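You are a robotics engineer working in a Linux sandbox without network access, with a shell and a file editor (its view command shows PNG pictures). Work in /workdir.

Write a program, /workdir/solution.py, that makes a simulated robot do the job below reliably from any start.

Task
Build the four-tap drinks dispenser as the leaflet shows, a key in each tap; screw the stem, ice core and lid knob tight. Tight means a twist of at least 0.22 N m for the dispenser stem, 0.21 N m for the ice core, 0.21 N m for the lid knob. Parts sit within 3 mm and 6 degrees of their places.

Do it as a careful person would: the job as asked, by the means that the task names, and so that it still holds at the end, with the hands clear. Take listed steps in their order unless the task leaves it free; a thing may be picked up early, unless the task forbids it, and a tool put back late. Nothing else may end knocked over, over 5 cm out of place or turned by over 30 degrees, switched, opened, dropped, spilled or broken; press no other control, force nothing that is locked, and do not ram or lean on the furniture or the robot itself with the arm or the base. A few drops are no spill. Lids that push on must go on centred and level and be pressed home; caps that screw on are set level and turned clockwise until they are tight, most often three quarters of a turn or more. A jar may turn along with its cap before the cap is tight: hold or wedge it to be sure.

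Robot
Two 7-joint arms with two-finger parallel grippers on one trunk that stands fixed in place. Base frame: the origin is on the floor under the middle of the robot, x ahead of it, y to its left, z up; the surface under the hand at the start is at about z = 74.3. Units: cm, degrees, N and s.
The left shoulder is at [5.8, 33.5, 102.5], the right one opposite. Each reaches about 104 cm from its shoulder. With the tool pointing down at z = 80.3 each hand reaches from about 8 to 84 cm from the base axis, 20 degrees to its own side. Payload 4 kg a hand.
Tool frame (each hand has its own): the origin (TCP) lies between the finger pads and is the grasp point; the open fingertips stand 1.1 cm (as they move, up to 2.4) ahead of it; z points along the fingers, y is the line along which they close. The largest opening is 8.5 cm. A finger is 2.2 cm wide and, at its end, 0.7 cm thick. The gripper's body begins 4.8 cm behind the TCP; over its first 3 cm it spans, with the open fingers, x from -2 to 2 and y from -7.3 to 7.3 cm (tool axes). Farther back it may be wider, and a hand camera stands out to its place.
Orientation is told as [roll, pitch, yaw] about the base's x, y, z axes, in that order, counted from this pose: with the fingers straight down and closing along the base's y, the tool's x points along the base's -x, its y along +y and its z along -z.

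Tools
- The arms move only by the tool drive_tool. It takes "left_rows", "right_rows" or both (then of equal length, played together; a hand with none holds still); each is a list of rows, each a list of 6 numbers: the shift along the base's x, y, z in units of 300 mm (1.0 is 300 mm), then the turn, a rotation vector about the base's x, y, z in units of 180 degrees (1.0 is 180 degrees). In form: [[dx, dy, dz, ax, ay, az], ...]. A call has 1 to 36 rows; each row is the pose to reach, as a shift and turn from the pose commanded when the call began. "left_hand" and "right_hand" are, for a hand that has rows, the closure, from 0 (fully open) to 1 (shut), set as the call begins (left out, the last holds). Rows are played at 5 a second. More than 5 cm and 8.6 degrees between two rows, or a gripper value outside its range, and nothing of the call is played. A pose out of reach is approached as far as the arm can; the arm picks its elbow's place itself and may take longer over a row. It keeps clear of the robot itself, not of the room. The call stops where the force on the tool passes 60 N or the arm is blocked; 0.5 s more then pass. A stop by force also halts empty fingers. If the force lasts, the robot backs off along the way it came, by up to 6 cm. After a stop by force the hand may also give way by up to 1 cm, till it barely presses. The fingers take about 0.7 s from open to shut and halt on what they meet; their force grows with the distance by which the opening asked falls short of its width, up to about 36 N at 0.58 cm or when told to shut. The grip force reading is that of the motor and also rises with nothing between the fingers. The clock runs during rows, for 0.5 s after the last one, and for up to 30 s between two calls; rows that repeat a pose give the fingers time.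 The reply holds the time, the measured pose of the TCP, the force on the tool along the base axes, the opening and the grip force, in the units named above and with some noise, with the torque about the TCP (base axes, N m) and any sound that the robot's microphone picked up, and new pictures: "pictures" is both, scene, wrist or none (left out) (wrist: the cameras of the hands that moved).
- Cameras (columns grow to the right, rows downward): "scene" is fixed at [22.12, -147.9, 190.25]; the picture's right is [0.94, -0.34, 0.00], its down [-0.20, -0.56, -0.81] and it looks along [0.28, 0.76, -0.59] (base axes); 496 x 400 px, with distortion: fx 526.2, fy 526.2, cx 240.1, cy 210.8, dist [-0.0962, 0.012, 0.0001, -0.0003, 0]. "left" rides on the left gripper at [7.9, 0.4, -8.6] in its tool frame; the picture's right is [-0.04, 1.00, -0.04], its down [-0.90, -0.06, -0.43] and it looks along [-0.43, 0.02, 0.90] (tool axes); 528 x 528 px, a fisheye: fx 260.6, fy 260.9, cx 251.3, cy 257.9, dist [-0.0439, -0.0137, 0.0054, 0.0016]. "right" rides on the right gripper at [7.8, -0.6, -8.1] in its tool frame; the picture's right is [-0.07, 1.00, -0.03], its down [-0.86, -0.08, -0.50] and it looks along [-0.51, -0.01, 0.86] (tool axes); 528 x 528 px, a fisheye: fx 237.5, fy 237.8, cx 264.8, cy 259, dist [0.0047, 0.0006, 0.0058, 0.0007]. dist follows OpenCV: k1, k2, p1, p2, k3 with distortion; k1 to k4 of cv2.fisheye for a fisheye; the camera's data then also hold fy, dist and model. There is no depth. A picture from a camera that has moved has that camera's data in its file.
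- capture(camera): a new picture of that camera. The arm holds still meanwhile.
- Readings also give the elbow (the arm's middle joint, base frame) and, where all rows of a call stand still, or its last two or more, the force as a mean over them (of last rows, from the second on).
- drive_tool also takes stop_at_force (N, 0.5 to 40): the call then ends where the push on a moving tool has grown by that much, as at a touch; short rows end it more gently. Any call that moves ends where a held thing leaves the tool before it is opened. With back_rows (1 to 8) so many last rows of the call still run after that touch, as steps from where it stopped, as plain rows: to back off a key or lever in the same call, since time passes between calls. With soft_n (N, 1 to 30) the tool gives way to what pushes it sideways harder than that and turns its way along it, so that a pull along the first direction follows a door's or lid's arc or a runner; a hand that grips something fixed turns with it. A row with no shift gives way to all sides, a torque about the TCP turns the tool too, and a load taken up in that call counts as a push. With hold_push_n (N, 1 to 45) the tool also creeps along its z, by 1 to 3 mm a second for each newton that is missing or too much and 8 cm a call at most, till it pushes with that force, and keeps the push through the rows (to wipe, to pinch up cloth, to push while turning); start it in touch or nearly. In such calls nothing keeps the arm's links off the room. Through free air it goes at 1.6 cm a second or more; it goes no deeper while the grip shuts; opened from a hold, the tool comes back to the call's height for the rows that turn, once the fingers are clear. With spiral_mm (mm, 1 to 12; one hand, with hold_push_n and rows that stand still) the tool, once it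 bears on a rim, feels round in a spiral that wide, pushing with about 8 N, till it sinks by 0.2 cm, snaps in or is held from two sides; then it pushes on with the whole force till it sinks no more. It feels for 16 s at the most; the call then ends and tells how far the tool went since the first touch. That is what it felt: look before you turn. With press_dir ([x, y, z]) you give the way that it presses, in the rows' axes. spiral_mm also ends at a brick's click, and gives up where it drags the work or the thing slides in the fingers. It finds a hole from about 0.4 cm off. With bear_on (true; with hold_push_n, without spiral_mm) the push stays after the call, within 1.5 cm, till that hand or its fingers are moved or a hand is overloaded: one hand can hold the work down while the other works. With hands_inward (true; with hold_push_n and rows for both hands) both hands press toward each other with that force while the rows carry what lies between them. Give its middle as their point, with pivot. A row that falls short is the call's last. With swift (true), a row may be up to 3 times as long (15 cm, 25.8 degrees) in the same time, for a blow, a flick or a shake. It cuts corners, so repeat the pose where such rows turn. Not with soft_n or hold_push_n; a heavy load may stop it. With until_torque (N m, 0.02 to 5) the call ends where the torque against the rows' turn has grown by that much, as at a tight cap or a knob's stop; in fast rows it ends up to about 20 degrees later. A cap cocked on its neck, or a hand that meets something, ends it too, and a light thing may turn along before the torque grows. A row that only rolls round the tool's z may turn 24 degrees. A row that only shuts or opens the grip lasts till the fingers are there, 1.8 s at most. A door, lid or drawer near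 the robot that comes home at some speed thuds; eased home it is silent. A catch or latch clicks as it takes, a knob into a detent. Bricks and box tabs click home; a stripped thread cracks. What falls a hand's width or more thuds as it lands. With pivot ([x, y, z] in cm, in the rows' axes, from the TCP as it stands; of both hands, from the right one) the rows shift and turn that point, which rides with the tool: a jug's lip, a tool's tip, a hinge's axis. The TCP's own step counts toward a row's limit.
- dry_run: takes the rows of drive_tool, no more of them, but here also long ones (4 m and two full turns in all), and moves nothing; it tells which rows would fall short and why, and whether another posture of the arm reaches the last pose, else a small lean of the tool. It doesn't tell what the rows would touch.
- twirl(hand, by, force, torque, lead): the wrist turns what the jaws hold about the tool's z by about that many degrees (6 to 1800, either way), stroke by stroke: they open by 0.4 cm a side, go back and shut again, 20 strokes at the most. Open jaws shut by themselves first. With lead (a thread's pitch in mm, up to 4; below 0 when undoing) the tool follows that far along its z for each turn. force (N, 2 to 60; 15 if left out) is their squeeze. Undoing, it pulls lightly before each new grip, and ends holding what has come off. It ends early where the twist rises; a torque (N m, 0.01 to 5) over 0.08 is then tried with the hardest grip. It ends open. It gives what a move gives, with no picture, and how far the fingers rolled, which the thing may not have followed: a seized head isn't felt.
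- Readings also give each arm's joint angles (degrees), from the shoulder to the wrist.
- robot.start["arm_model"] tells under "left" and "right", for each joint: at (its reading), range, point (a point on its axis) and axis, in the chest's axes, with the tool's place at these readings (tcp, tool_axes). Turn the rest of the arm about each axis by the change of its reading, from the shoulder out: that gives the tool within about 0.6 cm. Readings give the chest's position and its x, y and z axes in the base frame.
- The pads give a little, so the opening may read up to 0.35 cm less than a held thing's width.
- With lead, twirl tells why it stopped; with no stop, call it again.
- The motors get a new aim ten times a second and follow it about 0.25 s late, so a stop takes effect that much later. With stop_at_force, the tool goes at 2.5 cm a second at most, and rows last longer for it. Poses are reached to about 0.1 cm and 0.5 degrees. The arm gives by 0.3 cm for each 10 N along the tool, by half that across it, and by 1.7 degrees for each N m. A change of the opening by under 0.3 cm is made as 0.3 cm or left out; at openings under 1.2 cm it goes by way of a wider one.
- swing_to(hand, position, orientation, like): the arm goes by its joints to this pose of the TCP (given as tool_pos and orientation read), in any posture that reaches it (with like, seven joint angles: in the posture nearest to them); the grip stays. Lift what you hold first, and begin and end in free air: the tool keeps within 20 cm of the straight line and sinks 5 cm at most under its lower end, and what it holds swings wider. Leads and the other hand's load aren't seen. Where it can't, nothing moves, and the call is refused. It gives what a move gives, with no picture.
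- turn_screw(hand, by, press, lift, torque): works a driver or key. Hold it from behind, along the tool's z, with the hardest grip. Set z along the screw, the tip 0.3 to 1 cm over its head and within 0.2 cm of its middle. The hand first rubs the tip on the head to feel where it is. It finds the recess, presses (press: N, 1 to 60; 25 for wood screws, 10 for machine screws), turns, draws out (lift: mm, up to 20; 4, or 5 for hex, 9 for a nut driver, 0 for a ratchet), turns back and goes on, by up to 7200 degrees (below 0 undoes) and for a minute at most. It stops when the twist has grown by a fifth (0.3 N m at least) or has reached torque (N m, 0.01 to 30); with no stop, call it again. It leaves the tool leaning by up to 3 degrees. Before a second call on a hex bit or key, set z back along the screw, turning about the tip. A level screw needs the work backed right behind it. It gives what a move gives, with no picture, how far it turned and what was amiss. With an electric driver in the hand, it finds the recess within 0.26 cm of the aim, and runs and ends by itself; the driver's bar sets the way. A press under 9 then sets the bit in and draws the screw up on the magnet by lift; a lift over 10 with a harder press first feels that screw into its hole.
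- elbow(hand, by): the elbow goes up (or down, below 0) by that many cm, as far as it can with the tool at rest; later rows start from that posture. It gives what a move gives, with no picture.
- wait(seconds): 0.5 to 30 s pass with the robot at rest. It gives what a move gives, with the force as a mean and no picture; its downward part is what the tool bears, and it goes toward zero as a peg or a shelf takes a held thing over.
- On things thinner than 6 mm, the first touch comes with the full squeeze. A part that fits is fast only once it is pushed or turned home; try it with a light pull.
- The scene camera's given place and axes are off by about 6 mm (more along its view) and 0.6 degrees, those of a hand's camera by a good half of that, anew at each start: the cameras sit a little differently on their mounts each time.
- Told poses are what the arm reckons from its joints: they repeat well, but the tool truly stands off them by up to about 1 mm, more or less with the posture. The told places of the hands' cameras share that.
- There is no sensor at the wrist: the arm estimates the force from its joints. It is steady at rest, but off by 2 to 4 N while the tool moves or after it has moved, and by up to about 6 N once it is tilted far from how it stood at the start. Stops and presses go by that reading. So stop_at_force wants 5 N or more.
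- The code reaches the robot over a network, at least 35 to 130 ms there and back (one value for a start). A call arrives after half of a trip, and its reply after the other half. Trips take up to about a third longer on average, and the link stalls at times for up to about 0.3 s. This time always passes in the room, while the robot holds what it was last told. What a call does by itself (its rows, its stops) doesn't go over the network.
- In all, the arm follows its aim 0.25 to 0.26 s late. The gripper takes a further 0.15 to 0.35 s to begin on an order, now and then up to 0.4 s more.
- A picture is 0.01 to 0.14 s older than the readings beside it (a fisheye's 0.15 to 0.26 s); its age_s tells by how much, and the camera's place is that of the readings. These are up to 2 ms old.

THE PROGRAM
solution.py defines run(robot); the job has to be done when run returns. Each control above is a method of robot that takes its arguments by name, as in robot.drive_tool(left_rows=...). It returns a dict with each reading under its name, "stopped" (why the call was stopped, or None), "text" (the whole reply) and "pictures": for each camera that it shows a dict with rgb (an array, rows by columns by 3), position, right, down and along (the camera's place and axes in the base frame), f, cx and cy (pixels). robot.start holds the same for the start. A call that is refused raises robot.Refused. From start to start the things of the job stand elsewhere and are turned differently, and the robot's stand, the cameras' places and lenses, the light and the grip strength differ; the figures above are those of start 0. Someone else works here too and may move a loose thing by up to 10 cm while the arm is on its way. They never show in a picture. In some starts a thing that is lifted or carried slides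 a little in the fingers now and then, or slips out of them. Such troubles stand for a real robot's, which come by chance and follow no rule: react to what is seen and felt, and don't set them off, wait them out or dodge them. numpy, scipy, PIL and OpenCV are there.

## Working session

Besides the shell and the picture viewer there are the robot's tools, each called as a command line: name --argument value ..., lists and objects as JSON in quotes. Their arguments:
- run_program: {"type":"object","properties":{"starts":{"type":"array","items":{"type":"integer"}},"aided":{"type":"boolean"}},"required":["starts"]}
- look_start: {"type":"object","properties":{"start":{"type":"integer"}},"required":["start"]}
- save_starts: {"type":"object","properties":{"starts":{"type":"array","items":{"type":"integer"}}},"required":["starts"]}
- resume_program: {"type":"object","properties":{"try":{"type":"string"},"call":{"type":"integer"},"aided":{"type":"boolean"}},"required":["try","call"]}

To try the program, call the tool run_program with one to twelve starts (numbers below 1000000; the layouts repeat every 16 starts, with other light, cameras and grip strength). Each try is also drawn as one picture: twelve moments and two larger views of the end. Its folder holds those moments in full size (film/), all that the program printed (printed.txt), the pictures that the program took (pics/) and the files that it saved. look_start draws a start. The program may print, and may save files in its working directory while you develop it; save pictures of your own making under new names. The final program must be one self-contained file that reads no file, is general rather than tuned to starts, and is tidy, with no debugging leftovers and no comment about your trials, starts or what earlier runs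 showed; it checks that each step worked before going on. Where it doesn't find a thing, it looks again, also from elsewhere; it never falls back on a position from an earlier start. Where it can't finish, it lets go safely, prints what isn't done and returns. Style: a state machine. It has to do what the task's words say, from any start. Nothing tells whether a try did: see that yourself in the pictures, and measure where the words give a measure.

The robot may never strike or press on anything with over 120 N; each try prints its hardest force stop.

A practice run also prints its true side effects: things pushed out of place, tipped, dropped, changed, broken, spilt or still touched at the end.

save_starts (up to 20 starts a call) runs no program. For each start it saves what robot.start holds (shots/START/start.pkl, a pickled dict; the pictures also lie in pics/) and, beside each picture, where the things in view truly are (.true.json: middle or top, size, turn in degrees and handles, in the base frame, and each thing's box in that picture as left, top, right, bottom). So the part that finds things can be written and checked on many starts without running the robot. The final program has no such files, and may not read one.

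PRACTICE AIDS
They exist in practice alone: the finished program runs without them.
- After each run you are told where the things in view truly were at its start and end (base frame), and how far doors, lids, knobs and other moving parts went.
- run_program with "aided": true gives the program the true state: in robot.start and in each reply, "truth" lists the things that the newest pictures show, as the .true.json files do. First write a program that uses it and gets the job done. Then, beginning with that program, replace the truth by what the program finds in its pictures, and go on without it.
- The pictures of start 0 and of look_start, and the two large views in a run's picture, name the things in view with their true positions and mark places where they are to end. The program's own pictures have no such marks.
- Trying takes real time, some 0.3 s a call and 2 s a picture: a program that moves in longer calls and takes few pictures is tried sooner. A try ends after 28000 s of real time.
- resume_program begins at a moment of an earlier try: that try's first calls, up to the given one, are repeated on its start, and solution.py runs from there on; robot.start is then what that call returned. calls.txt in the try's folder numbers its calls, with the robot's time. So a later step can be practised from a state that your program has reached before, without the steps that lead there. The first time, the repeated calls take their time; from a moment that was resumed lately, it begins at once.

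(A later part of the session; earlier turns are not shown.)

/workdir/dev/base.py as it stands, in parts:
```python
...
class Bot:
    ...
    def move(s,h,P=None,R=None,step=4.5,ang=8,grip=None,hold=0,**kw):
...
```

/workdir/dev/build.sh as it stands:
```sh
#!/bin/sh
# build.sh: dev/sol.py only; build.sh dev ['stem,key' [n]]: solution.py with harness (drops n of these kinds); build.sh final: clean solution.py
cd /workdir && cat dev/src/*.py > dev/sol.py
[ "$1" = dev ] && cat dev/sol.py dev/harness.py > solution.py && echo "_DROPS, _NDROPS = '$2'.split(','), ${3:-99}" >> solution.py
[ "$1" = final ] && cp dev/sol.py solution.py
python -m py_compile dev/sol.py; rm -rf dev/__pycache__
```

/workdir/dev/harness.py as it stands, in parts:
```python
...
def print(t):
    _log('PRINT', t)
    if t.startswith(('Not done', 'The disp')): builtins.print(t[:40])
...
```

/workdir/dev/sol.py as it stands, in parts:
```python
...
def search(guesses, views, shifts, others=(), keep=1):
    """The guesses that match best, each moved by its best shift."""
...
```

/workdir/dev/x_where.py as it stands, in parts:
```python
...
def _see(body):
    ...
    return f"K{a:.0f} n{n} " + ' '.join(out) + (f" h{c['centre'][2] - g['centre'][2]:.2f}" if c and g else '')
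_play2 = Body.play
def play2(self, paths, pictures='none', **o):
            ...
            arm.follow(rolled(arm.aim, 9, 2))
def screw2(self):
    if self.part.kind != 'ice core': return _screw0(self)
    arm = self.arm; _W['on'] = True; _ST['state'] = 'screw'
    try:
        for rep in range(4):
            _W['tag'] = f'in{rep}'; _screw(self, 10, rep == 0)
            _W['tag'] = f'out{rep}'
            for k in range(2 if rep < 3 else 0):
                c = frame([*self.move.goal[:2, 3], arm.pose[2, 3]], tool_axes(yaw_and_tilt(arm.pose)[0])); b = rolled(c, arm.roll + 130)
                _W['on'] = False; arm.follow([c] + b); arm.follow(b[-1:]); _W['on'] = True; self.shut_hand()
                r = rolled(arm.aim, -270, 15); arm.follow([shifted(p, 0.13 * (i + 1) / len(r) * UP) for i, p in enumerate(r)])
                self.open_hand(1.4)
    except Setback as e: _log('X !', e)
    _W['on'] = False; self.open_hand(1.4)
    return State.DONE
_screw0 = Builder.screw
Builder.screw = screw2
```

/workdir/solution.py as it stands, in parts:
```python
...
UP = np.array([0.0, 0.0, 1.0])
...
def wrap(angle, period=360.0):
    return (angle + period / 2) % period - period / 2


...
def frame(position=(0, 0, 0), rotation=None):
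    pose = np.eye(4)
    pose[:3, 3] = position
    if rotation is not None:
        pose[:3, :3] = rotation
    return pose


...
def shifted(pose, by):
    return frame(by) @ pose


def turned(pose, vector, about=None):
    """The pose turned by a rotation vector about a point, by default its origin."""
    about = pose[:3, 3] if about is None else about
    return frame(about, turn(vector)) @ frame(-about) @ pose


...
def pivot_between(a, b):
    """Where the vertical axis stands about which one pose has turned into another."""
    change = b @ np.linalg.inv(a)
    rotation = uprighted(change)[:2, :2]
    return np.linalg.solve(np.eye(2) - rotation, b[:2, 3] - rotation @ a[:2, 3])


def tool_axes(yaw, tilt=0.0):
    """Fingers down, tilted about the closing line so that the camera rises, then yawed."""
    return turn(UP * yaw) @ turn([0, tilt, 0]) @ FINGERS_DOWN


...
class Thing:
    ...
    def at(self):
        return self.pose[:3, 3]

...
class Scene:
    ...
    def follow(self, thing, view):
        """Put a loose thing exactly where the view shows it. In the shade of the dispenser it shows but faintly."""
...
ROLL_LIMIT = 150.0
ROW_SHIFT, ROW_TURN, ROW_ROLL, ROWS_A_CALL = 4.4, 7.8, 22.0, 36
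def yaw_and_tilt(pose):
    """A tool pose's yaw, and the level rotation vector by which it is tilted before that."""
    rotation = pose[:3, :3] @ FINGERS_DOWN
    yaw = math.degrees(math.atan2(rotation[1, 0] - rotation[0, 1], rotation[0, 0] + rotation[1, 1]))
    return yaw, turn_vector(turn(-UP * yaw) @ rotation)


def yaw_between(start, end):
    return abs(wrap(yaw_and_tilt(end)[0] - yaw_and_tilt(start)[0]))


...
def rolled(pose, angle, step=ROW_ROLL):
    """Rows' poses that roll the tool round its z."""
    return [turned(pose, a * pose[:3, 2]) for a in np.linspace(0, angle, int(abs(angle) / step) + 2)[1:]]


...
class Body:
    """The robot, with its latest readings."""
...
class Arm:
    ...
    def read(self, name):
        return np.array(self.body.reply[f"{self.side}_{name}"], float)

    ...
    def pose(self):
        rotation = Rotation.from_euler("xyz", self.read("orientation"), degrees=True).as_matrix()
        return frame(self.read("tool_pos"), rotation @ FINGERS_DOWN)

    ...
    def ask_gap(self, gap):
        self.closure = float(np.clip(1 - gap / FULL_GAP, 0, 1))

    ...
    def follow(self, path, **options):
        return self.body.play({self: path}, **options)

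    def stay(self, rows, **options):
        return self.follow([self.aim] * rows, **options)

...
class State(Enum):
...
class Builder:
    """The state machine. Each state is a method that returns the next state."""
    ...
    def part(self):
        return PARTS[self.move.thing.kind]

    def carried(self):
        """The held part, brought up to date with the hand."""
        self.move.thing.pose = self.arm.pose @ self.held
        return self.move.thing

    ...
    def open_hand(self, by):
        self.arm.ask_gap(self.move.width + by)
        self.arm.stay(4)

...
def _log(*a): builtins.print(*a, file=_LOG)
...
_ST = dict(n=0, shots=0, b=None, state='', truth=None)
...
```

run_program --starts '[79,73,68,65,40,34]' --aided true

```text
start 79: the program ran to its end; ended at 849 s after 308 calls; force stops 0; side effects: none; picture: runs/052_start79/film.png
truly, at the start (base frame, cm): dispenser foot middle [64.4, -30.3, 76.7], turned -118.0 degrees; drip pan middle [75.1, -7.9, 74.8], turned -101.0 degrees; drip grid middle [67.4, -50.3, 75.2], turned -111.0 degrees; tap ring middle [66.3, 7.5, 75.8], turned -68.0 degrees; tap key middle [46.7, -39.5, 76.2], turned 32.0 degrees; tap key middle [45.9, -43.6, 76.2], turned -111.0 degrees; tap key middle [45.2, -47.7, 76.2], turned 3.0 degrees; tap key middle [44.5, -51.8, 76.2], turned -22.0 degrees; rubber seal middle [56.6, -14.7, 75.4], turned 68.0 degrees; glass globe middle [85.3, 9.9, 78.0], turned -73.0 degrees; strainer ring middle [49.8, -62.5, 74.8], turned -134.0 degrees; dispenser lid middle [64.2, -67.3, 75.9], turned -115.0 degrees; dispenser stem middle [56.6, -5.1, 79.7], turned -117.0 degrees; ice core middle [51.4, -53.3, 79.9], turned -110.0 degrees; lid knob middle [59.1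, -41.0, 75.6], turned -83.0 degrees; key block middle [45.6, -45.6, 74.9], turned -100.0 degrees
truly, at the end (base frame, cm): drip pan middle [65.2, -28.9, 76.3], turned -120.0 degrees; drip grid middle [65.1, -28.9, 76.9], turned -93.0 degrees; tap ring middle [65.1, -28.9, 85.2], turned -123.0 degrees; tap key middle [59.5, -25.3, 87.0], turned 91.0 degrees; tap key middle [70.7, -32.5, 87.0], turned -160.0 degrees; tap key middle [61.6, -34.5, 87.0], turned -13.0 degrees; tap key middle [68.7, -23.3, 87.0], turned -33.0 degrees; rubber seal middle [65.1, -28.9, 87.2], turned 38.0 degrees; glass globe middle [65.1, -28.9, 91.3], turned -104.0 degrees; strainer ring middle [49.8, -62.5, 74.8], turned -134.0 degrees; dispenser lid middle [64.2, -67.3, 75.9], turned -115.0 degrees; dispenser stem middle [65.2, -28.9, 83.6], turned -70.0 degrees; ice core middle [65.2, -28.9, 93.6], turned -54.0 degrees; lid knob middle [59.1, -41.0, 75.6], turned -83.0 degrees; seal rest middle [56.9, -14.7, 74.6], turned -120.0 degrees; key block middle [45.6, -45.7, 74.9], turned -100.0 degrees

start 73: the program ran to its end; ended at 935 s after 333 calls; force stops 0; side effects: none; picture: runs/052_start73/film.png
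truly, at the start (base frame, cm): dispenser foot middle [74.4, -22.0, 77.3], turned -91.0 degrees; drip pan middle [82.2, 2.7, 75.2], turned -69.0 degrees; drip grid middle [71.3, -60.8, 75.6], turned -101.0 degrees; tap ring middle [67.9, 13.9, 76.3], turned -52.0 degrees; tap key middle [51.1, -31.7, 76.7], turned 82.0 degrees; tap key middle [50.2, -36.1, 76.7], turned 3.0 degrees; tap key middle [49.2, -40.5, 76.7], turned -153.0 degrees; tap key middle [48.3, -44.8, 76.7], turned 175.0 degrees; rubber seal middle [60.2, -15.6, 75.8], turned 65.0 degrees; glass globe middle [84.9, 23.0, 78.7], turned -84.0 degrees; strainer ring middle [55.7, -57.4, 75.2], turned -145.0 degrees; dispenser lid middle [68.8, -40.9, 76.4], turned -108.0 degrees; dispenser stem middle [65.3, -1.1, 80.4], turned -108.0 degrees; ice core middle [55.1, -48.7, 80.6], turned -94.0 degrees; lid knob middle [50.7, -26.0, 76.0], turned -57.0 degrees; seal rest middle [60.2, -15.3, 75.0], turned -102.0 degrees
truly, at the end (base frame, cm): drip pan middle [65.0, -29.1, 76.8], turned -101.0 degrees; drip grid middle [65.1, -29.0, 77.5], turned -77.0 degrees; tap ring middle [65.0, -29.0, 86.3], turned -118.0 degrees; tap key middle [74.9, -32.1, 75.7], turned -94.0 degrees; tap key middle [61.7, -35.3, 88.3], turned -15.0 degrees; tap key middle [58.7, -25.7, 88.3], turned -171.0 degrees; tap key middle [68.3, -22.8, 88.3], turned 153.0 degrees; rubber seal middle [64.9, -29.0, 88.4], turned 35.0 degrees; glass globe middle [65.0, -29.1, 92.9], turned -141.0 degrees; strainer ring middle [55.7, -57.4, 75.2], turned -145.0 degrees; dispenser lid middle [76.6, -46.0, 76.4], turned -113.0 degrees; dispenser stem middle [65.0, -29.0, 84.7], turned 89.0 degrees; ice core middle [65.0, -29.0,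 95.3], turned 103.0 degrees; lid knob middle [50.7, -26.0, 76.0], turned -57.0 degrees; seal rest middle [60.1, -15.4, 75.0], turned -103.0 degrees; key block middle [49.7, -38.3, 75.3], turned -102.0 degrees

start 68: the program ran to its end; ended at 887 s after 308 calls; force stops 0; side effects: none; picture: runs/052_start68/film.png
truly, at the start (base frame, cm): dispenser foot middle [74.2, -16.2, 77.3], turned -76.0 degrees; drip pan middle [87.4, 4.6, 75.3], turned -88.0 degrees; drip grid middle [66.7, 21.2, 75.7], turned -94.0 degrees; tap ring middle [74.4, -32.5, 76.4], turned -57.0 degrees; tap key middle [53.9, -22.1, 76.8], turned 174.0 degrees; tap key middle [54.4, -26.5, 76.8], turned -87.0 degrees; tap key middle [54.9, -30.9, 76.8], turned 76.0 degrees; tap key middle [55.5, -35.3, 76.8], turned -109.0 degrees; rubber seal middle [55.8, -0.1, 75.8], turned 50.0 degrees; glass globe middle [90.6, 26.2, 78.7], turned -91.0 degrees; strainer ring middle [63.1, -48.1, 75.3], turned -85.0 degrees; dispenser lid middle [77.9, -47.6, 76.4], turned -72.0 degrees; dispenser stem middle [63.7, -0.4, 80.5], turned -100.0 degrees; ice core middle [63.4, -37.9, 80.7], turned -94.0 degrees; lid knob middle [61.1, -25.4, 76.1], turned -43.0 degrees; key block middle [54.7, -28.7, 75.4], turned -83.0 degrees
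truly, at the end (base frame, cm): dispenser foot middle [54.0, -62.0, 77.3], turned -92.0 degrees; drip pan middle [54.0, -61.9, 76.9], turned -104.0 degrees; drip grid middle [54.1, -62.0, 77.6], turned -136.0 degrees; tap ring middle [54.0, -61.9, 86.4], turned -85.0 degrees; tap key middle [46.9, -62.5, 88.3], turned 100.0 degrees; tap key middle [61.1, -61.4, 88.3], turned 103.0 degrees; tap key middle [54.6, -69.1, 88.3], turned 4.0 degrees; tap key middle [53.4, -54.8, 88.3], turned 165.0 degrees; rubber seal middle [54.0, -61.9, 88.5], turned -24.0 degrees; glass globe middle [53.9, -61.9, 92.9], turned 165.0 degrees; strainer ring middle [63.1, -48.1, 75.3], turned -85.0 degrees; dispenser lid middle [77.9, -47.6, 76.4], turned -72.0 degrees; dispenser stem middle [54.0, -62.0, 84.7], turned 132.0 degrees; ice core middle [54.0, -62.0, 95.4], turned 128.0 degrees; lid knob middle [61.1, -25.4, 76.1], turned -43.0 degrees; key block middle [54.7, -28.7, 75.4], turned -83.0 degrees

start 65: the program ran to its end; ended at 876 s after 312 calls; force stops 0; side effects: none; picture: runs/052_start65/film.png
truly, at the start (base frame, cm): dispenser foot middle [67.6, -15.4, 77.2], turned -114.0 degrees; drip pan middle [80.2, 8.4, 75.1], turned -107.0 degrees; drip grid middle [77.3, -29.6, 75.5], turned -92.0 degrees; tap ring middle [63.2, 21.5, 76.2], turned -39.0 degrees; tap key middle [55.8, -26.4, 76.6], turned -33.0 degrees; tap key middle [56.5, -30.8, 76.6], turned -75.0 degrees; tap key middle [57.3, -35.2, 76.6], turned -147.0 degrees; tap key middle [58.1, -39.6, 76.6], turned 35.0 degrees; rubber seal middle [53.6, -0.9, 75.7], turned -86.0 degrees; glass globe middle [88.5, 25.6, 78.6], turned -67.0 degrees; strainer ring middle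 [60.9, -54.1, 75.1], turned -74.0 degrees; dispenser lid middle [77.5, -51.6, 76.3], turned -92.0 degrees; dispenser stem middle [64.3, 4.9, 80.3], turned -93.0 degrees; ice core middle [67.2, -41.3, 80.5], turned -65.0 degrees; lid knob middle [63.6, -29.5, 75.9], turned -88.0 degrees; key block middle [56.9, -33.0, 75.2], turned -80.0 degrees
truly, at the end (base frame, cm): drip pan middle [61.1, -12.9, 76.7], turned -125.0 degrees; drip grid middle [61.1, -12.8, 77.4], turned -78.0 degrees; tap ring middle [61.1, -12.9, 86.2], turned -63.0 degrees; tap key middle [54.7, -16.1, 88.2], turned -67.0 degrees; tap key middle [67.4, -9.7, 88.2], turned -38.0 degrees; tap key middle [64.3, -19.3, 88.2], turned -136.0 degrees; tap key middle [59.0, -8.6, 78.1], turned -63.0 degrees; rubber seal middle [61.1, -12.8, 88.3], turned -153.0 degrees; glass globe middle [61.1, -12.8, 92.8], turned -148.0 degrees; strainer ring middle [60.9, -54.1, 75.1], turned -74.0 degrees; dispenser lid middle [77.5, -51.6, 76.3], turned -92.0 degrees; dispenser stem middle [61.0, -12.8, 84.6], turned 33.0 degrees; ice core middle [61.0, -12.8, 95.3], turned 58.0 degrees; lid knob middle [63.6, -29.5, 75.9], turned -88.0 degrees; seal rest middle [54.1, -0.7, 74.9], turned -91.0 degrees; key block middle [56.9, -33.0, 75.2], turned -80.0 degrees

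start 40: the program ran to its end; ended at 899 s after 306 calls; force stops 0; side effects: none; picture: runs/052_start40/film.png
truly, at the start (base frame, cm): dispenser foot middle [67.3, 0.7, 76.0], turned -98.0 degrees; drip pan middle [89.7, 20.7, 74.0], turned -83.0 degrees; drip grid middle [85.1, -16.3, 74.4], turned -54.0 degrees; tap ring middle [87.5, -34.6, 75.1], turned -16.0 degrees; tap key middle [60.5, -10.9, 75.5], turned -159.0 degrees; tap key middle [61.2, -15.2, 75.5], turned -59.0 degrees; tap key middle [61.9, -19.6, 75.5], turned 23.0 degrees; tap key middle [62.6, -23.9, 75.5], turned -173.0 degrees; rubber seal middle [54.9, 14.7, 74.6], turned 91.0 degrees; glass globe middle [75.0, 43.8, 77.4], turned -77.0 degrees; strainer ring middle [73.6, -38.6, 74.0], turned -77.0 degrees; dispenser lid middle [58.1, 33.9, 75.1], turned -52.0 degrees; dispenser stem middle [59.5, 22.3, 79.2], turned -86.0 degrees; ice core middle [69.2, -23.6, 79.3], turned -96.0 degrees; lid knob middle [67.6, -11.3, 74.8], turned -75.0 degrees; key block middle [61.6, -17.4, 74.1], turned -81.0 degrees
truly, at the end (base frame, cm): drip pan middle [57.0, 2.0, 75.6], turned -144.0 degrees; drip grid middle [57.1, 2.1, 76.3], turned -15.0 degrees; tap ring middle [57.0, 2.0, 85.0], turned 26.0 degrees; tap key middle [60.1, -4.4, 86.9], turned -152.0 degrees; tap key middle [63.4, 5.1, 86.9], turned -60.0 degrees; tap key middle [50.6, -1.1, 86.9], turned 122.0 degrees; tap key middle [54.0, 8.4, 86.9], turned -137.0 degrees; rubber seal middle [57.0, 2.0, 87.1], turned 73.0 degrees; glass globe middle [57.0, 2.0, 91.5], turned -127.0 degrees; strainer ring middle [73.6, -38.6, 74.0], turned -77.0 degrees; dispenser lid middle [58.1, 33.9, 75.1],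 turned -52.0 degrees; dispenser stem middle [57.1, 2.0, 83.4], turned 127.0 degrees; ice core middle [57.1, 2.0, 93.9], turned 114.0 degrees; lid knob middle [67.6, -11.3, 74.8], turned -75.0 degrees; seal rest middle [55.0, 14.6, 73.8], turned -97.0 degrees; key block middle [61.6, -17.4, 74.1], turned -81.0 degrees

start 34: the program ran to its end; ended at 1039 s after 384 calls; force stops 0; side effects: none; picture: runs/052_start34/film.png
truly, at the start (base frame, cm): dispenser foot middle [70.6, -26.4, 76.7], turned -80.0 degrees; drip pan middle [83.8, -6.2, 74.8], turned -98.0 degrees; drip grid middle [70.2, -45.9, 75.1], turned -101.0 degrees; tap ring middle [72.3, 6.8, 75.8], turned -49.0 degrees; tap key middle [53.8, -40.1, 76.2], turned 64.0 degrees; tap key middle [53.0, -44.2, 76.2], turned 19.0 degrees; tap key middle [52.2, -48.3, 76.2], turned -17.0 degrees; tap key middle [51.4, -52.4, 76.2], turned -10.0 degrees; rubber seal middle [54.9, -15.7, 75.3], turned 103.0 degrees; glass globe middle [86.3, 10.3, 78.0], turned -87.0 degrees; strainer ring middle [57.9, -65.6, 74.8], turned -94.0 degrees; dispenser lid middle [72.0, -67.2, 75.8], turned -126.0 degrees; dispenser stem middle [68.1, -11.0, 79.7], turned -121.0 degrees; ice core middle [57.1, -48.7, 79.9], turned -76.0 degrees; lid knob middle [50.8, -32.0, 75.5], turned -114.0 degrees; key block middle [52.6, -46.2, 74.9], turned -101.0 degrees
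truly, at the end (base frame, cm): drip pan middle [66.1, -26.9, 76.3], turned -121.0 degrees; drip grid middle [66.1, -27.0, 76.9], turned -99.0 degrees; tap ring middle [66.1, -26.9, 85.2], turned -112.0 degrees; tap key middle [72.4, -29.5, 87.1], turned 76.0 degrees; tap key middle [59.8, -24.3, 87.1], turned 60.0 degrees; tap key middle [63.5, -33.2, 87.1], turned -8.0 degrees; rubber seal middle [66.1, -26.9, 87.2], turned 80.0 degrees; glass globe middle [66.1, -27.0, 91.4], turned -109.0 degrees; strainer ring middle [57.9, -65.6, 74.8], turned -94.0 degrees; dispenser lid middle [72.0, -67.2, 75.8], turned -126.0 degrees; dispenser stem middle [66.1, -26.9, 83.7], turned -124.0 degrees; ice core middle [66.1, -26.9, 93.8], turned -77.0 degrees; lid knob middle [50.8, -32.0, 75.5], turned -114.0 degrees; seal rest middle [55.0, -15.9, 74.5], turned -84.0 degrees; key block middle [52.6, -46.3, 74.9], turned -101.0 degrees
```

```bash
cd /workdir/dev; cat > t_w.py <<'EOF'
import glob,re,sys
for d in sorted(glob.glob(f'/workdir/runs/{sys.argv[1]}_*')):
    L=[l.strip() for l in open(d+'/log.txt') if l.startswith('X')]
    print(d[-7:],len(L))
    for i,l in enumerate(L):
        m=re.search(r' K(\d+) n(\d)',l); p=re.search(r' K(\d+) n(\d)',L[i-1])
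        if not m or int(m[1])>7 or (i and p and p[2]>m[2]): print('  ',i,l[2:150])
EOF
python t_w.py 052; grep '^X' ../runs/052_start73/log.txt | sed -n 1,34p | cut -c3-130
```

```text
start34 108
   17 in0 shut -129! T0.05 K35 n4 p-1/1.0 d0/0.0 s-6/0.0 r-8/0.0 e-8/0.0 g-8/1.0 c-125/0.0 h2.40
   18 in0 shut -8 T0.21 K43 n4 p0/1.0 d-1/1.0 s-3/0.0 r-3/1.0 e-4/1.0 g-2/2.2 c-1/0.0 h2.40
start40 88
   17 in0 shut -249 T0.14 K27 n4 p0/1.0 d0/0.0 s-2/1.0 r-3/1.0 e-2/0.0 g-1/1.4 c102/1.0 h2.40
start65 103
   37 in1 shut -222! T-0.04 K47 n4 p0/0.0 d-1/0.0 s-4/1.0 r-7/1.4 e-7/1.0 g-7/1.0 c131/1.0 h2.50
   62 in2 shut -233! T-0.11 K31 n3 p-1/0.0 d-1/0.0 s-4/1.0 r-9/1.4 e-10/0.0 g-9/1.0 c122/1.0 h2.50
   63 in2 shut -8 T-0.03 K18 n3 p0/0.0 d0/0.0 s-2/1.0 r-26/1.0 e-26/1.0 g-25/1.4 c-1/1.0 h2.50
start68 94
   28 in0 shut -7 T0.3 K54 n4 f0/0.0 p0/0.0 d0/0.0 s4/0.0 r4/1.0 e1/1.0 g1/1.0 c-7/0.0 h2.50
   47 in1 shut -229! T-0.24 K70 n4 f-1/0.0 p-1/0.0 d0/0.0 s-2/0.0 r-6/1.0 e-7/1.0 g-7/2.0 c112/0.0 h2.50
   88 in3 shut -7 T0.3 K14 n4 f0/0.0 p0/0.0 d0/0.0 s-1/0.0 r0/1.0 e0/1.0 g0/2.2 c-7/0.0 h2.50
start73 108
   18 in0 shut -8 T-0.06 K86 n4 p0/1.0 d0/1.0 s-5/1.0 r-11/1.4 e-10/1.0 g-10/1.4 c12/1.0 h2.50
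   23 in0 shut -8 T-0.05 K58 n4 p-1/1.0 d-1/1.0 s-3/1.0 r-4/1.0 e-5/1.0 g-4/1.4 c7/1.0 h2.40
   35 out0 shut 218 T-0.3 K40 n3 p0/0.0 d0/1.0 s-5/1.4 r-3/1.0 e-2/1.0 g-3/1.4 c-85/1.0 h2.60
   47 in1 shut -245 T-0.16 K22 n3 p0/0.0 d0/1.0 s-2/1.0 r-6/1.4 e-6/1.4 g-4/1.0 c110/1.0 h2.40
   97 in3 shut -8 T-0.16 K26 n3 p0/1.0 d0/1.0 s-2/1.0 r-2/1.0 e-2/1.0 g-2/1.0 c3/1.0 h2.40
   101 in3 shut -3! T-0.48 K17 n3 p0/0.0 d0/0.0 s1/0.0 r0/1.0 e1/1.4 g1/1.4 c-14/0.0 h2.40
start79 99
   18 in0 shut -8 T0.06 K43 n4 p-1/0.0 d0/1.0 s-2/1.0 r-3/1.4 e-2/1.0 g0/2.2 c6/1.0 h2.30
   43 in1 shut -7 T0.31 K77 n4 p0/0.0 d-1/0.0 s-3/1.0 r-4/1.0 e-4/1.0 g-4/1.0 c3/1.0 h2.30
   67 in2 shut -220! T-0.07 K29 n4 p-1/0.0 d0/0.0 s-1/0.0 r-3/0.0 e-4/0.0 g-3/0.0 c123/0.0 h2.30
in0 shut 0 T-0.07 K0 n4 p0/0.0 d0/0.0 s0/0.0 r0/0.0 e0/0.0 g0/0.0 c0/0.0 h2.90 
in0 shut -134 T-0.03 K0 n4 p0/0.0 d0/0.0 s0/0.0 r0/0.0 e0/0.0 g0/0.0 c-148/0.0 h2.90 
in0 open 0 T-0.07 K0 n4 p0/0.0 d0/0.0 s0/0.0 r0/0.0 e0/0.0 g0/0.0 c0/0.0 h2.90 
in0 open 0 T-0.18 K0 n4 p0/0.0 d0/0.0 s0/0.0 r0/0.0 e0/0.0 g0/0.0 c0/0.0 h2.90 
in0 shut 0 T-0.19 K0 n4 p0/0.0 d0/0.0 s0/0.0 r0/0.0 e0/0.0 g0/0.0 c0/0.0 h2.90 
in0 shut -245 T-0.15 K0 n4 p0/0.0 d0/0.0 s0/0.0 r0/0.0 e0/0.0 g0/0.0 c90/0.0 h2.80 
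in0 open 0 T-0.17 K0 n4 p0/0.0 d0/0.0 s0/0.0 r0/0.0 e0/0.0 g0/0.0 c0/0.0 h2.80 
in0 open 0 T-0.19 K0 n4 p0/0.0 d0/0.0 s0/0.0 r0/0.0 e0/0.0 g0/0.0 c0/0.0 h2.80 
in0 shut 0 T-0.19 K0 n4 p0/0.0 d0/0.0 s0/0.0 r0/0.0 e0/0.0 g0/0.0 c0/0.0 h2.80 
in0 shut -245 T-0.13 K0 n4 p0/0.0 d0/0.0 s0/0.0 r0/0.0 e0/0.0 g0/0.0 c90/0.0 h2.70 
in0 open 0 T-0.16 K0 n4 p0/0.0 d0/0.0 s0/0.0 r0/0.0 e0/0.0 g0/0.0 c0/0.0 h2.70 
in0 open 1 T-0.24 K0 n4 p0/0.0 d0/0.0 s0/0.0 r0/0.0 e0/0.0 g0/0.0 c0/0.0 h2.70 
in0 shut 0 T-0.21 K0 n4 p0/0.0 d0/0.0 s0/0.0 r0/0.0 e0/0.0 g0/0.0 c0/0.0 h2.70 
in0 shut -245 T-0.02 K0 n4 p0/0.0 d0/0.0 s0/0.0 r0/0.0 e0/0.0 g0/0.0 c90/0.0 h2.60 
in0 open 0 T-0.03 K0 n4 p0/0.0 d0/0.0 s0/0.0 r0/0.0 e0/0.0 g0/0.0 c0/0.0 h2.60 
in0 open 0 T-0.32 K0 n4 p0/0.0 d0/0.0 s0/0.0 r0/0.0 e0/0.0 g0/0.0 c0/0.0 h2.60 
in0 shut 0 T-0.33 K0 n4 p0/0.0 d0/0.0 s0/0.0 r0/0.0 e0/0.0 g0/0.0 c0/0.0 h2.60 
in0 shut -239! T-0.21 K0 n4 p0/0.0 d0/0.0 s0/0.0 r0/0.0 e0/0.0 g0/0.0 c96/0.0 h2.40 
in0 shut -8 T-0.06 K86 n4 p0/1.0 d0/1.0 s-5/1.0 r-11/1.4 e-10/1.0 g-10/1.4 c12/1.0 h2.50 
in0 open 0 T-0.11 K0 n4 p0/0.0 d0/0.0 s0/0.0 r0/0.0 e0/0.0 g0/0.0 c0/0.0 h2.50 
in0 open -0 T-0.23 K0 n4 p0/0.0 d0/0.0 s0/0.0 r0/0.0 e0/0.0 g0/0.0 c0/0.0 h2.50 
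in0 shut 0 T-0.22 K0 n4 p0/0.0 d0/0.0 s0/0.0 r0/0.0 e0/0.0 g0/0.0 c0/0.0 h2.50 
in0 shut -21! T-0.27 K0 n4 p0/0.0 d0/0.0 s0/0.0 r0/0.0 e0/0.0 g0/0.0 c-23/0.0 h2.40 
in0 shut -8 T-0.05 K58 n4 p-1/1.0 d-1/1.0 s-3/1.0 r-4/1.0 e-5/1.0 g-4/1.4 c7/1.0 h2.40 
in0 open -0 T-0.17 K0 n4 p0/0.0 d0/0.0 s0/0.0 r0/0.0 e0/0.0 g0/0.0 c-1/0.0 h2.40 
in0 open -0 T-0.1 K0 n4 p0/0.0 d0/0.0 s0/0.0 r0/0.0 e0/0.0 g0/0.0 c0/0.0 h2.40 
in0 shut -0 T-0.08 K0 n4 p0/0.0 d0/0.0 s0/0.0 r0/0.0 e0/0.0 g0/0.0 c0/0.0 h2.40 
in0 shut -17! T-0.58 K0 n4 p0/0.0 d0/0.0 s0/0.0 r0/0.0 e0/0.0 g0/0.0 c-19/0.0 h2.40 
in0 shut -6 T0.34 K2 n4 p0/0.0 d0/0.0 s0/0.0 r-1/0.0 e0/0.0 g0/0.0 c-5/0.0 h2.40 
in0 open -2 T-0.31 K0 n4 p0/0.0 d0/0.0 s0/0.0 r0/0.0 e0/0.0 g-1/0.0 c0/0.0 h2.40 
in0 open -0 T-0.12 K0 n4 p0/0.0 d0/0.0 s0/0.0 r0/0.0 e0/0.0 g0/0.0 c0/0.0 h2.40 
in0 shut 0 T-0.1 K0 n4 p0/0.0 d0/0.0 s0/0.0 r0/0.0 e0/0.0 g0/0.0 c0/1.0 h2.40 
in0 shut -7 T0.25 K1 n4 p0/0.0 d0/0.0 s0/0.0 r0/0.0 e-1/0.0 g0/0.0 c0/1.0 h2.40 
in0 open -1 T-0.27 K0 n4 p0/0.0 d0/0.0 s0/0.0 r0/0.0 e0/0.0 g0/0.0 c0/0.0 h2.40 
```

```bash
cd /workdir/dev; python - <<'EOF'
s=open('x_where.py').read()
head=s[:s.index('_play2 = Body.play')]
open('x_slip.py','w').write(head+'''
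def screw2(self):
    if self.part.kind != 'ice core': return _screw0(self)
    arm, body, w = self.arm, self.body, self.move.width; _ST['state'] = 'screw'; P = dict(pictures='scene')
    axis, self.held, start = (self.move.goal[:2, 3] + self.carried().at[:2]) / 2, None, arm.pose
    def rel():
        N = {t['name']: t for t in body.reply.get('truth') or []}
        return int(wrap(N['ice core']['yaw'] - N['dispenser stem']['yaw'])) if 'dispenser stem' in N and 'ice core' in N else 999
    def led(angle, step=23.9):
        r = rolled(arm.aim, angle, step); return [shifted(p, -0.175 * angle / 360 * (i + 1) / len(r) * UP) for i, p in enumerate(r)]
    def regrip(gap, roll, z=None):
        c = frame([*axis, z or arm.pose[2, 3]], tool_axes(yaw_and_tilt(arm.pose)[0])); b = rolled(c, arm.roll - roll)
        arm.follow([c] + b); arm.follow(b[-1:]); arm.ask_gap(gap); arm.stay(6)
    def end(tag):
        T, f, g = arm.read('ft_torque')[2], arm.read('grasp_force'), arm.gap
        arm.ask_gap(w + 1.4); arm.stay(4, **P); T -= arm.read('ft_torque')[2]
        _log(f"X {tag} T{T:.2f} f{f:.0f} g{g - w:.2f} rel{rel()} {_see(body)}"); return T
    try:
        arm.stay(1, **P); _see(body)
        arm.follow([turned(arm.aim, -a * UP, np.r_[axis, 0]) for a in np.arange(0, np.clip(arm.roll + ROLL_LIMIT, 40, 150), ROW_TURN)], hold_push_n=5)
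        for k in range(9):
            if yaw_between(start, arm.pose) > 70 and k < 4: axis = pivot_between(start, arm.pose)
            if end('first') > 0.2: break
            regrip(w - 0.22, ROLL_LIMIT); start = arm.pose; arm.follow(led(270))
        z = arm.pose[2, 3]
        for rep in range(11):
            for name, gap in (('L15', w - 0.15), ('L30', w - 0.3), ('H', 0)):
                try:
                    regrip(0, 30, z); arm.follow(led(-110)); end('back')
                    regrip(gap, 140); arm.follow(led(230)); end(name)
                    regrip(0, arm.roll + 15, z); arm.follow(rolled(arm.aim, 5, 2)); end('proof' + name)
                except Setback as e: _log('X !', e); self.open_hand(1.4)
    except Setback as e: _log('X !', e)
    self.open_hand(1.4)
    return State.DONE
_screw0 = Builder.screw
Builder.screw = screw2
''')
EOF
./build.sh dev; cat x_slip.py >> ../solution.py; python -m py_compile ../solution.py; for d in ../runs/04[78]_*; do echo "${d##*/} $(grep -E 'KEYS|^PLAN knob.*seat' $d/log.txt | tail -3 | sed -E 's/PLAN knob.*/KNOB/; s/ KEYS v\[[^]]*\] ring [-0-9.]*//; s/-?[0-9]+:[-0-9.]+\///g' | tr '\n' '|')"; done
```

```text
047_start64  3 0 -1 -1|KNOB| 1 0 -1 3|
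047_start66 KNOB| 1 3 2 0| 2 2 0 1|
047_start68  -2 -2 -2 -2|KNOB| -2 -2 -2 -2|
047_start70  1 0 -1 0|KNOB| 1 0 -1 -1|
047_start71  -1 -2 -1 1|KNOB| 0 -2 0 1|
047_start74  -1 0 -1 -1|KNOB| 1 -1 -1 0|
047_start76  0 -1 0 -1| 0 -1 0 -1| 0 -1 0 -1|
047_start78  3 1 0 2|KNOB| 4 1 0 2|
048_start65  0 0 -1| 0 0 -1| 0 0 -1|
048_start67  -1 0 0 0|KNOB| -1 0 0 0|
048_start69  0 3 2 -1|KNOB| -1 2 1 -1|
048_start72 KNOB|KNOB| 0 0 0 1|
048_start76  0 0 -1 0|KNOB| 0 0 -1 0|
```

run_program --starts '[79,73,68,65,40,34]' --aided true

```text
start 79: the program ran to its end; ended at 1552 s after 661 calls; force stops 0; side effects: none; picture: runs/053_start79/film.png
truly, at the start (base frame, cm): dispenser foot middle [64.4, -30.3, 76.7], turned -118.0 degrees; drip pan middle [75.1, -7.9, 74.8], turned -101.0 degrees; drip grid middle [67.4, -50.3, 75.2], turned -111.0 degrees; tap ring middle [66.3, 7.5, 75.8], turned -68.0 degrees; tap key middle [46.7, -39.5, 76.2], turned 32.0 degrees; tap key middle [45.9, -43.6, 76.2], turned -111.0 degrees; tap key middle [45.2, -47.7, 76.2], turned 3.0 degrees; tap key middle [44.5, -51.8, 76.2], turned -22.0 degrees; rubber seal middle [56.6, -14.7, 75.4], turned 68.0 degrees; glass globe middle [85.3, 9.9, 78.0], turned -73.0 degrees; strainer ring middle [49.8, -62.5, 74.8], turned -134.0 degrees; dispenser lid middle [64.2, -67.3, 75.9], turned -115.0 degrees; dispenser stem middle [56.6, -5.1, 79.7], turned -117.0 degrees; ice core middle [51.4, -53.3, 79.9], turned -110.0 degrees; lid knob middle [59.1, -41.0, 75.6], turned -83.0 degrees; key block middle [45.6, -45.6, 74.9], turned -100.0 degrees
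truly, at the end (base frame, cm): drip pan middle [65.0, -28.2, 76.3], turned -50.0 degrees; drip grid middle [65.0, -28.3, 76.9], turned -23.0 degrees; tap ring middle [65.1, -28.2, 85.2], turned -69.0 degrees; tap key middle [58.9, -30.6, 87.0], turned 154.0 degrees; tap key middle [82.8, -26.1, 74.8], turned 27.0 degrees; tap key middle [76.7, -27.4, 74.8], turned 79.0 degrees; tap key middle [62.7, -22.0, 87.0], turned 5.0 degrees; rubber seal middle [65.1, -28.2, 87.2], turned 106.0 degrees; glass globe middle [65.1, -28.2, 91.3], turned -22.0 degrees; strainer ring middle [49.8, -62.5, 74.8], turned -134.0 degrees; dispenser lid middle [64.2, -67.3, 75.9], turned -115.0 degrees; dispenser stem middle [65.0, -28.3, 83.6], turned 6.0 degrees; ice core middle [65.0, -28.3, 93.6], turned 10.0 degrees; lid knob middle [59.1, -41.0, 75.6], turned -83.0 degrees; seal rest middle [56.7, -14.6, 74.6], turned -120.0 degrees; key block middle [45.6, -45.6, 74.9], turned -100.0 degrees

start 73: the program ran to its end; ended at 646 s after 221 calls; force stops 0; side effects: none; picture: runs/053_start73/film.png
truly, at the start (base frame, cm): dispenser foot middle [74.4, -22.0, 77.3], turned -91.0 degrees; drip pan middle [82.2, 2.7, 75.2], turned -69.0 degrees; drip grid middle [71.3, -60.8, 75.6], turned -101.0 degrees; tap ring middle [67.9, 13.9, 76.3], turned -52.0 degrees; tap key middle [51.1, -31.7, 76.7], turned 82.0 degrees; tap key middle [50.2, -36.1, 76.7], turned 3.0 degrees; tap key middle [49.2, -40.5, 76.7], turned -153.0 degrees; tap key middle [48.3, -44.8, 76.7], turned 175.0 degrees; rubber seal middle [60.2, -15.6, 75.8], turned 65.0 degrees; glass globe middle [84.9, 23.0, 78.7], turned -84.0 degrees; strainer ring middle [55.7, -57.4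, 75.2], turned -145.0 degrees; dispenser lid middle [68.8, -40.9, 76.4], turned -108.0 degrees; dispenser stem middle [65.3, -1.1, 80.4], turned -108.0 degrees; ice core middle [55.1, -48.7, 80.6], turned -94.0 degrees; lid knob middle [50.7, -26.0, 76.0], turned -57.0 degrees; seal rest middle [60.2, -15.3, 75.0], turned -102.0 degrees
truly, at the end (base frame, cm): drip pan middle [65.1, -29.0, 76.8], turned -99.0 degrees; drip grid middle [65.2, -29.0, 77.5], turned -75.0 degrees; tap ring middle [65.1, -29.1, 86.3], turned -98.0 degrees; tap key middle [72.1, -30.0, 88.3], turned 82.0 degrees; tap key middle [64.2, -36.0, 88.3], turned -8.0 degrees; tap key middle [58.1, -28.1, 88.3], turned -95.0 degrees; tap key middle [66.1, -22.1, 88.3], turned 175.0 degrees; rubber seal middle [65.2, -29.0, 88.4], turned 39.0 degrees; glass globe middle [65.2, -29.1, 92.9], turned -120.0 degrees; strainer ring middle [55.7, -57.4, 75.2], turned -145.0 degrees; dispenser lid middle [75.2, -46.4, 76.4], turned -114.0 degrees; dispenser stem middle [65.1, -29.0, 84.7], turned 108.0 degrees; ice core middle [65.1, -29.0, 95.3], turned 113.0 degrees; lid knob middle [50.7, -26.0, 76.0], turned -57.0 degrees; seal rest middle [60.1, -15.3, 75.0], turned -103.0 degrees; key block middle [49.7, -38.3, 75.3], turned -102.0 degrees

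start 68: the program ran to its end; ended at 1321 s after 581 calls; force stops 0; side effects: dd jar is still touched; dd core is still touched; picture: runs/053_start68/film.png
truly, at the start (base frame, cm): dispenser foot middle [74.2, -16.2, 77.3], turned -76.0 degrees; drip pan middle [87.4, 4.6, 75.3], turned -88.0 degrees; drip grid middle [66.7, 21.2, 75.7], turned -94.0 degrees; tap ring middle [74.4, -32.5, 76.4], turned -57.0 degrees; tap key middle [53.9, -22.1, 76.8], turned 174.0 degrees; tap key middle [54.4, -26.5, 76.8], turned -87.0 degrees; tap key middle [54.9, -30.9, 76.8], turned 76.0 degrees; tap key middle [55.5, -35.3, 76.8], turned -109.0 degrees; rubber seal middle [55.8, -0.1, 75.8], turned 50.0 degrees; glass globe middle [90.6, 26.2, 78.7], turned -91.0 degrees; strainer ring middle [63.1, -48.1, 75.3], turned -85.0 degrees; dispenser lid middle [77.9, -47.6, 76.4], turned -72.0 degrees; dispenser stem middle [63.7, -0.4, 80.5], turned -100.0 degrees; ice core middle [63.4, -37.9, 80.7], turned -94.0 degrees; lid knob middle [61.1, -25.4, 76.1], turned -43.0 degrees; key block middle [54.7, -28.7, 75.4], turned -83.0 degrees
truly, at the end (base frame, cm): dispenser foot middle [58.7, -71.6, 79.7], turned 13.0 degrees; drip pan middle [58.6, -71.9, 79.3], turned 45.0 degrees; drip grid middle [58.6, -71.5, 79.9], turned 13.0 degrees; tap ring middle [59.5, -67.8, 87.9], turned -176.0 degrees; tap key middle [58.8, -60.5, 86.7], turned 11.0 degrees; tap key middle [60.4, -73.4, 92.5], turned 40.0 degrees; tap key middle [60.9, -64.4, 77.0], turned 152.0 degrees; tap key middle [66.6, -66.5, 88.7], turned 72.0 degrees; rubber seal middle [59.6, -66.9, 89.8], turned -104.0 degrees; glass globe middle [60.0, -65.1, 93.8], turned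 105.0 degrees; strainer ring middle [63.1, -48.1, 75.3], turned -85.0 degrees; dispenser lid middle [77.9, -47.6, 76.4], turned -72.0 degrees; dispenser stem middle [59.3, -68.6, 86.4], turned -81.0 degrees; ice core middle [60.3, -64.1, 96.1], turned 73.0 degrees; lid knob middle [61.1, -25.4, 76.1], turned -43.0 degrees; key block middle [54.7, -28.7, 75.4], turned -83.0 degrees

start 65: the program ran to its end; ended at 1302 s after 608 calls; force stops 0; side effects: dd jar is still touched; dd core is still touched; picture: runs/053_start65/film.png
truly, at the start (base frame, cm): dispenser foot middle [67.6, -15.4, 77.2], turned -114.0 degrees; drip pan middle [80.2, 8.4, 75.1], turned -107.0 degrees; drip grid middle [77.3, -29.6, 75.5], turned -92.0 degrees; tap ring middle [63.2, 21.5, 76.2], turned -39.0 degrees; tap key middle [55.8, -26.4, 76.6], turned -33.0 degrees; tap key middle [56.5, -30.8, 76.6], turned -75.0 degrees; tap key middle [57.3, -35.2, 76.6], turned -147.0 degrees; tap key middle [58.1, -39.6, 76.6], turned 35.0 degrees; rubber seal middle [53.6, -0.9, 75.7], turned -86.0 degrees; glass globe middle [88.5, 25.6, 78.6], turned -67.0 degrees; strainer ring middle [60.9, -54.1, 75.1], turned -74.0 degrees; dispenser lid middle [77.5, -51.6, 76.3], turned -92.0 degrees; dispenser stem middle [64.3, 4.9, 80.3], turned -93.0 degrees; ice core middle [67.2, -41.3, 80.5], turned -65.0 degrees; lid knob middle [63.6, -29.5, 75.9], turned -88.0 degrees; key block middle [56.9, -33.0, 75.2], turned -80.0 degrees
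truly, at the end (base frame, cm): drip pan middle [68.3, -22.0, 79.4], turned 5.0 degrees; drip grid middle [68.0, -21.9, 80.0], turned 57.0 degrees; tap ring middle [64.2, -20.3, 87.7], turned 113.0 degrees; tap key middle [69.2, -16.5, 91.6], turned 154.0 degrees; tap key middle [57.4, -23.3, 87.3], turned 121.0 degrees; tap key middle [60.6, -13.8, 87.0], turned 37.0 degrees; tap key middle [65.9, -26.0, 92.0], turned -173.0 degrees; rubber seal middle [63.3, -19.9, 89.6], turned 34.0 degrees; glass globe middle [61.4, -19.2, 93.6], turned 34.0 degrees; strainer ring middle [60.9, -54.1, 75.1], turned -74.0 degrees; dispenser lid middle [77.5, -51.6, 76.3], turned -92.0 degrees; dispenser stem middle [64.9, -20.6, 86.3], turned -171.0 degrees; ice core middle [60.3, -18.7, 95.8], turned -142.0 degrees; lid knob middle [63.3, -31.4, 75.9], turned -82.0 degrees; seal rest middle [54.0, -0.5, 74.9], turned -91.0 degrees; key block middle [54.8, -33.8, 75.2], turned -66.0 degrees

start 40: the program ran to its end; ended at 1580 s after 711 calls; force stops 0; side effects: none; picture: runs/053_start40/film.png
truly, at the start (base frame, cm): dispenser foot middle [67.3, 0.7, 76.0], turned -98.0 degrees; drip pan middle [89.7, 20.7, 74.0], turned -83.0 degrees; drip grid middle [85.1, -16.3, 74.4], turned -54.0 degrees; tap ring middle [87.5, -34.6, 75.1], turned -16.0 degrees; tap key middle [60.5, -10.9, 75.5], turned -159.0 degrees; tap key middle [61.2, -15.2, 75.5], turned -59.0 degrees; tap key middle [61.9, -19.6, 75.5], turned 23.0 degrees; tap key middle [62.6, -23.9, 75.5], turned -173.0 degrees; rubber seal middle [54.9, 14.7, 74.6], turned 91.0 degrees; glass globe middle [75.0, 43.8, 77.4], turned -77.0 degrees; strainer ring middle [73.6, -38.6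, 74.0], turned -77.0 degrees; dispenser lid middle [58.1, 33.9, 75.1], turned -52.0 degrees; dispenser stem middle [59.5, 22.3, 79.2], turned -86.0 degrees; ice core middle [69.2, -23.6, 79.3], turned -96.0 degrees; lid knob middle [67.6, -11.3, 74.8], turned -75.0 degrees; key block middle [61.6, -17.4, 74.1], turned -81.0 degrees
truly, at the end (base frame, cm): drip pan middle [57.0, 2.0, 75.6], turned -147.0 degrees; drip grid middle [57.1, 2.0, 76.3], turned -18.0 degrees; tap ring middle [57.0, 2.0, 85.0], turned -14.0 degrees; tap key middle [55.3, -4.8, 86.9], turned -162.0 degrees; tap key middle [63.8, 0.4, 86.9], turned -157.0 degrees; tap key middle [50.2, 3.7, 86.9], turned 83.0 degrees; tap key middle [58.7, 8.9, 86.9], turned 137.0 degrees; rubber seal middle [57.0, 2.0, 87.1], turned 25.0 degrees; glass globe middle [57.0, 2.0, 91.5], turned -178.0 degrees; strainer ring middle [73.6, -38.6, 74.0], turned -77.0 degrees; dispenser lid middle [58.1, 33.9, 75.1], turned -52.0 degrees; dispenser stem middle [57.0, 2.0, 83.4], turned 110.0 degrees; ice core middle [57.0, 2.0, 93.9], turned 95.0 degrees; lid knob middle [67.6, -11.3, 74.8], turned -75.0 degrees; seal rest middle [55.0, 14.6, 73.8], turned -97.0 degrees; key block middle [61.6, -17.4, 74.1], turned -81.0 degrees

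start 34: the program ran to its end; ended at 1386 s after 610 calls; force stops 0; side effects: dd jar is still touched; dd core is still touched; picture: runs/053_start34/film.png
truly, at the start (base frame, cm): dispenser foot middle [70.6, -26.4, 76.7], turned -80.0 degrees; drip pan middle [83.8, -6.2, 74.8], turned -98.0 degrees; drip grid middle [70.2, -45.9, 75.1], turned -101.0 degrees; tap ring middle [72.3, 6.8, 75.8], turned -49.0 degrees; tap key middle [53.8, -40.1, 76.2], turned 64.0 degrees; tap key middle [53.0, -44.2, 76.2], turned 19.0 degrees; tap key middle [52.2, -48.3, 76.2], turned -17.0 degrees; tap key middle [51.4, -52.4, 76.2], turned -10.0 degrees; rubber seal middle [54.9, -15.7, 75.3], turned 103.0 degrees; glass globe middle [86.3, 10.3, 78.0], turned -87.0 degrees; strainer ring middle [57.9, -65.6, 74.8], turned -94.0 degrees; dispenser lid middle [72.0, -67.2, 75.8], turned -126.0 degrees; dispenser stem middle [68.1, -11.0, 79.7], turned -121.0 degrees; ice core middle [57.1, -48.7, 79.9], turned -76.0 degrees; lid knob middle [50.8, -32.0, 75.5], turned -114.0 degrees; key block middle [52.6, -46.2, 74.9], turned -101.0 degrees
truly, at the end (base frame, cm): drip pan middle [68.4, -32.4, 78.1], turned -142.0 degrees; drip grid middle [68.3, -32.3, 78.7], turned -122.0 degrees; tap ring middle [66.1, -30.6, 86.6], turned -177.0 degrees; tap key middle [65.5, -23.6, 86.8], turned -66.0 degrees; tap key middle [65.5, -36.7, 89.8], turned -132.0 degrees; tap key middle [65.1, -25.7, 77.0], turned 9.0 degrees; tap key middle [59.0, -30.5, 86.6], turned -142.0 degrees; rubber seal middle [65.5, -30.2, 88.5], turned -19.0 degrees; glass globe middle [64.5, -29.3, 92.4], turned 142.0 degrees; strainer ring middle [57.9, -65.6, 74.8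], turned -94.0 degrees; dispenser lid middle [72.0, -67.2, 75.8], turned -126.0 degrees; dispenser stem middle [66.4, -30.9, 85.1], turned -159.0 degrees; ice core middle [63.8, -28.9, 94.6], turned -32.0 degrees; lid knob middle [50.8, -32.0, 75.5], turned -114.0 degrees; seal rest middle [55.0, -15.9, 74.5], turned -84.0 degrees; key block middle [52.6, -46.3, 74.9], turned -101.0 degrees
```

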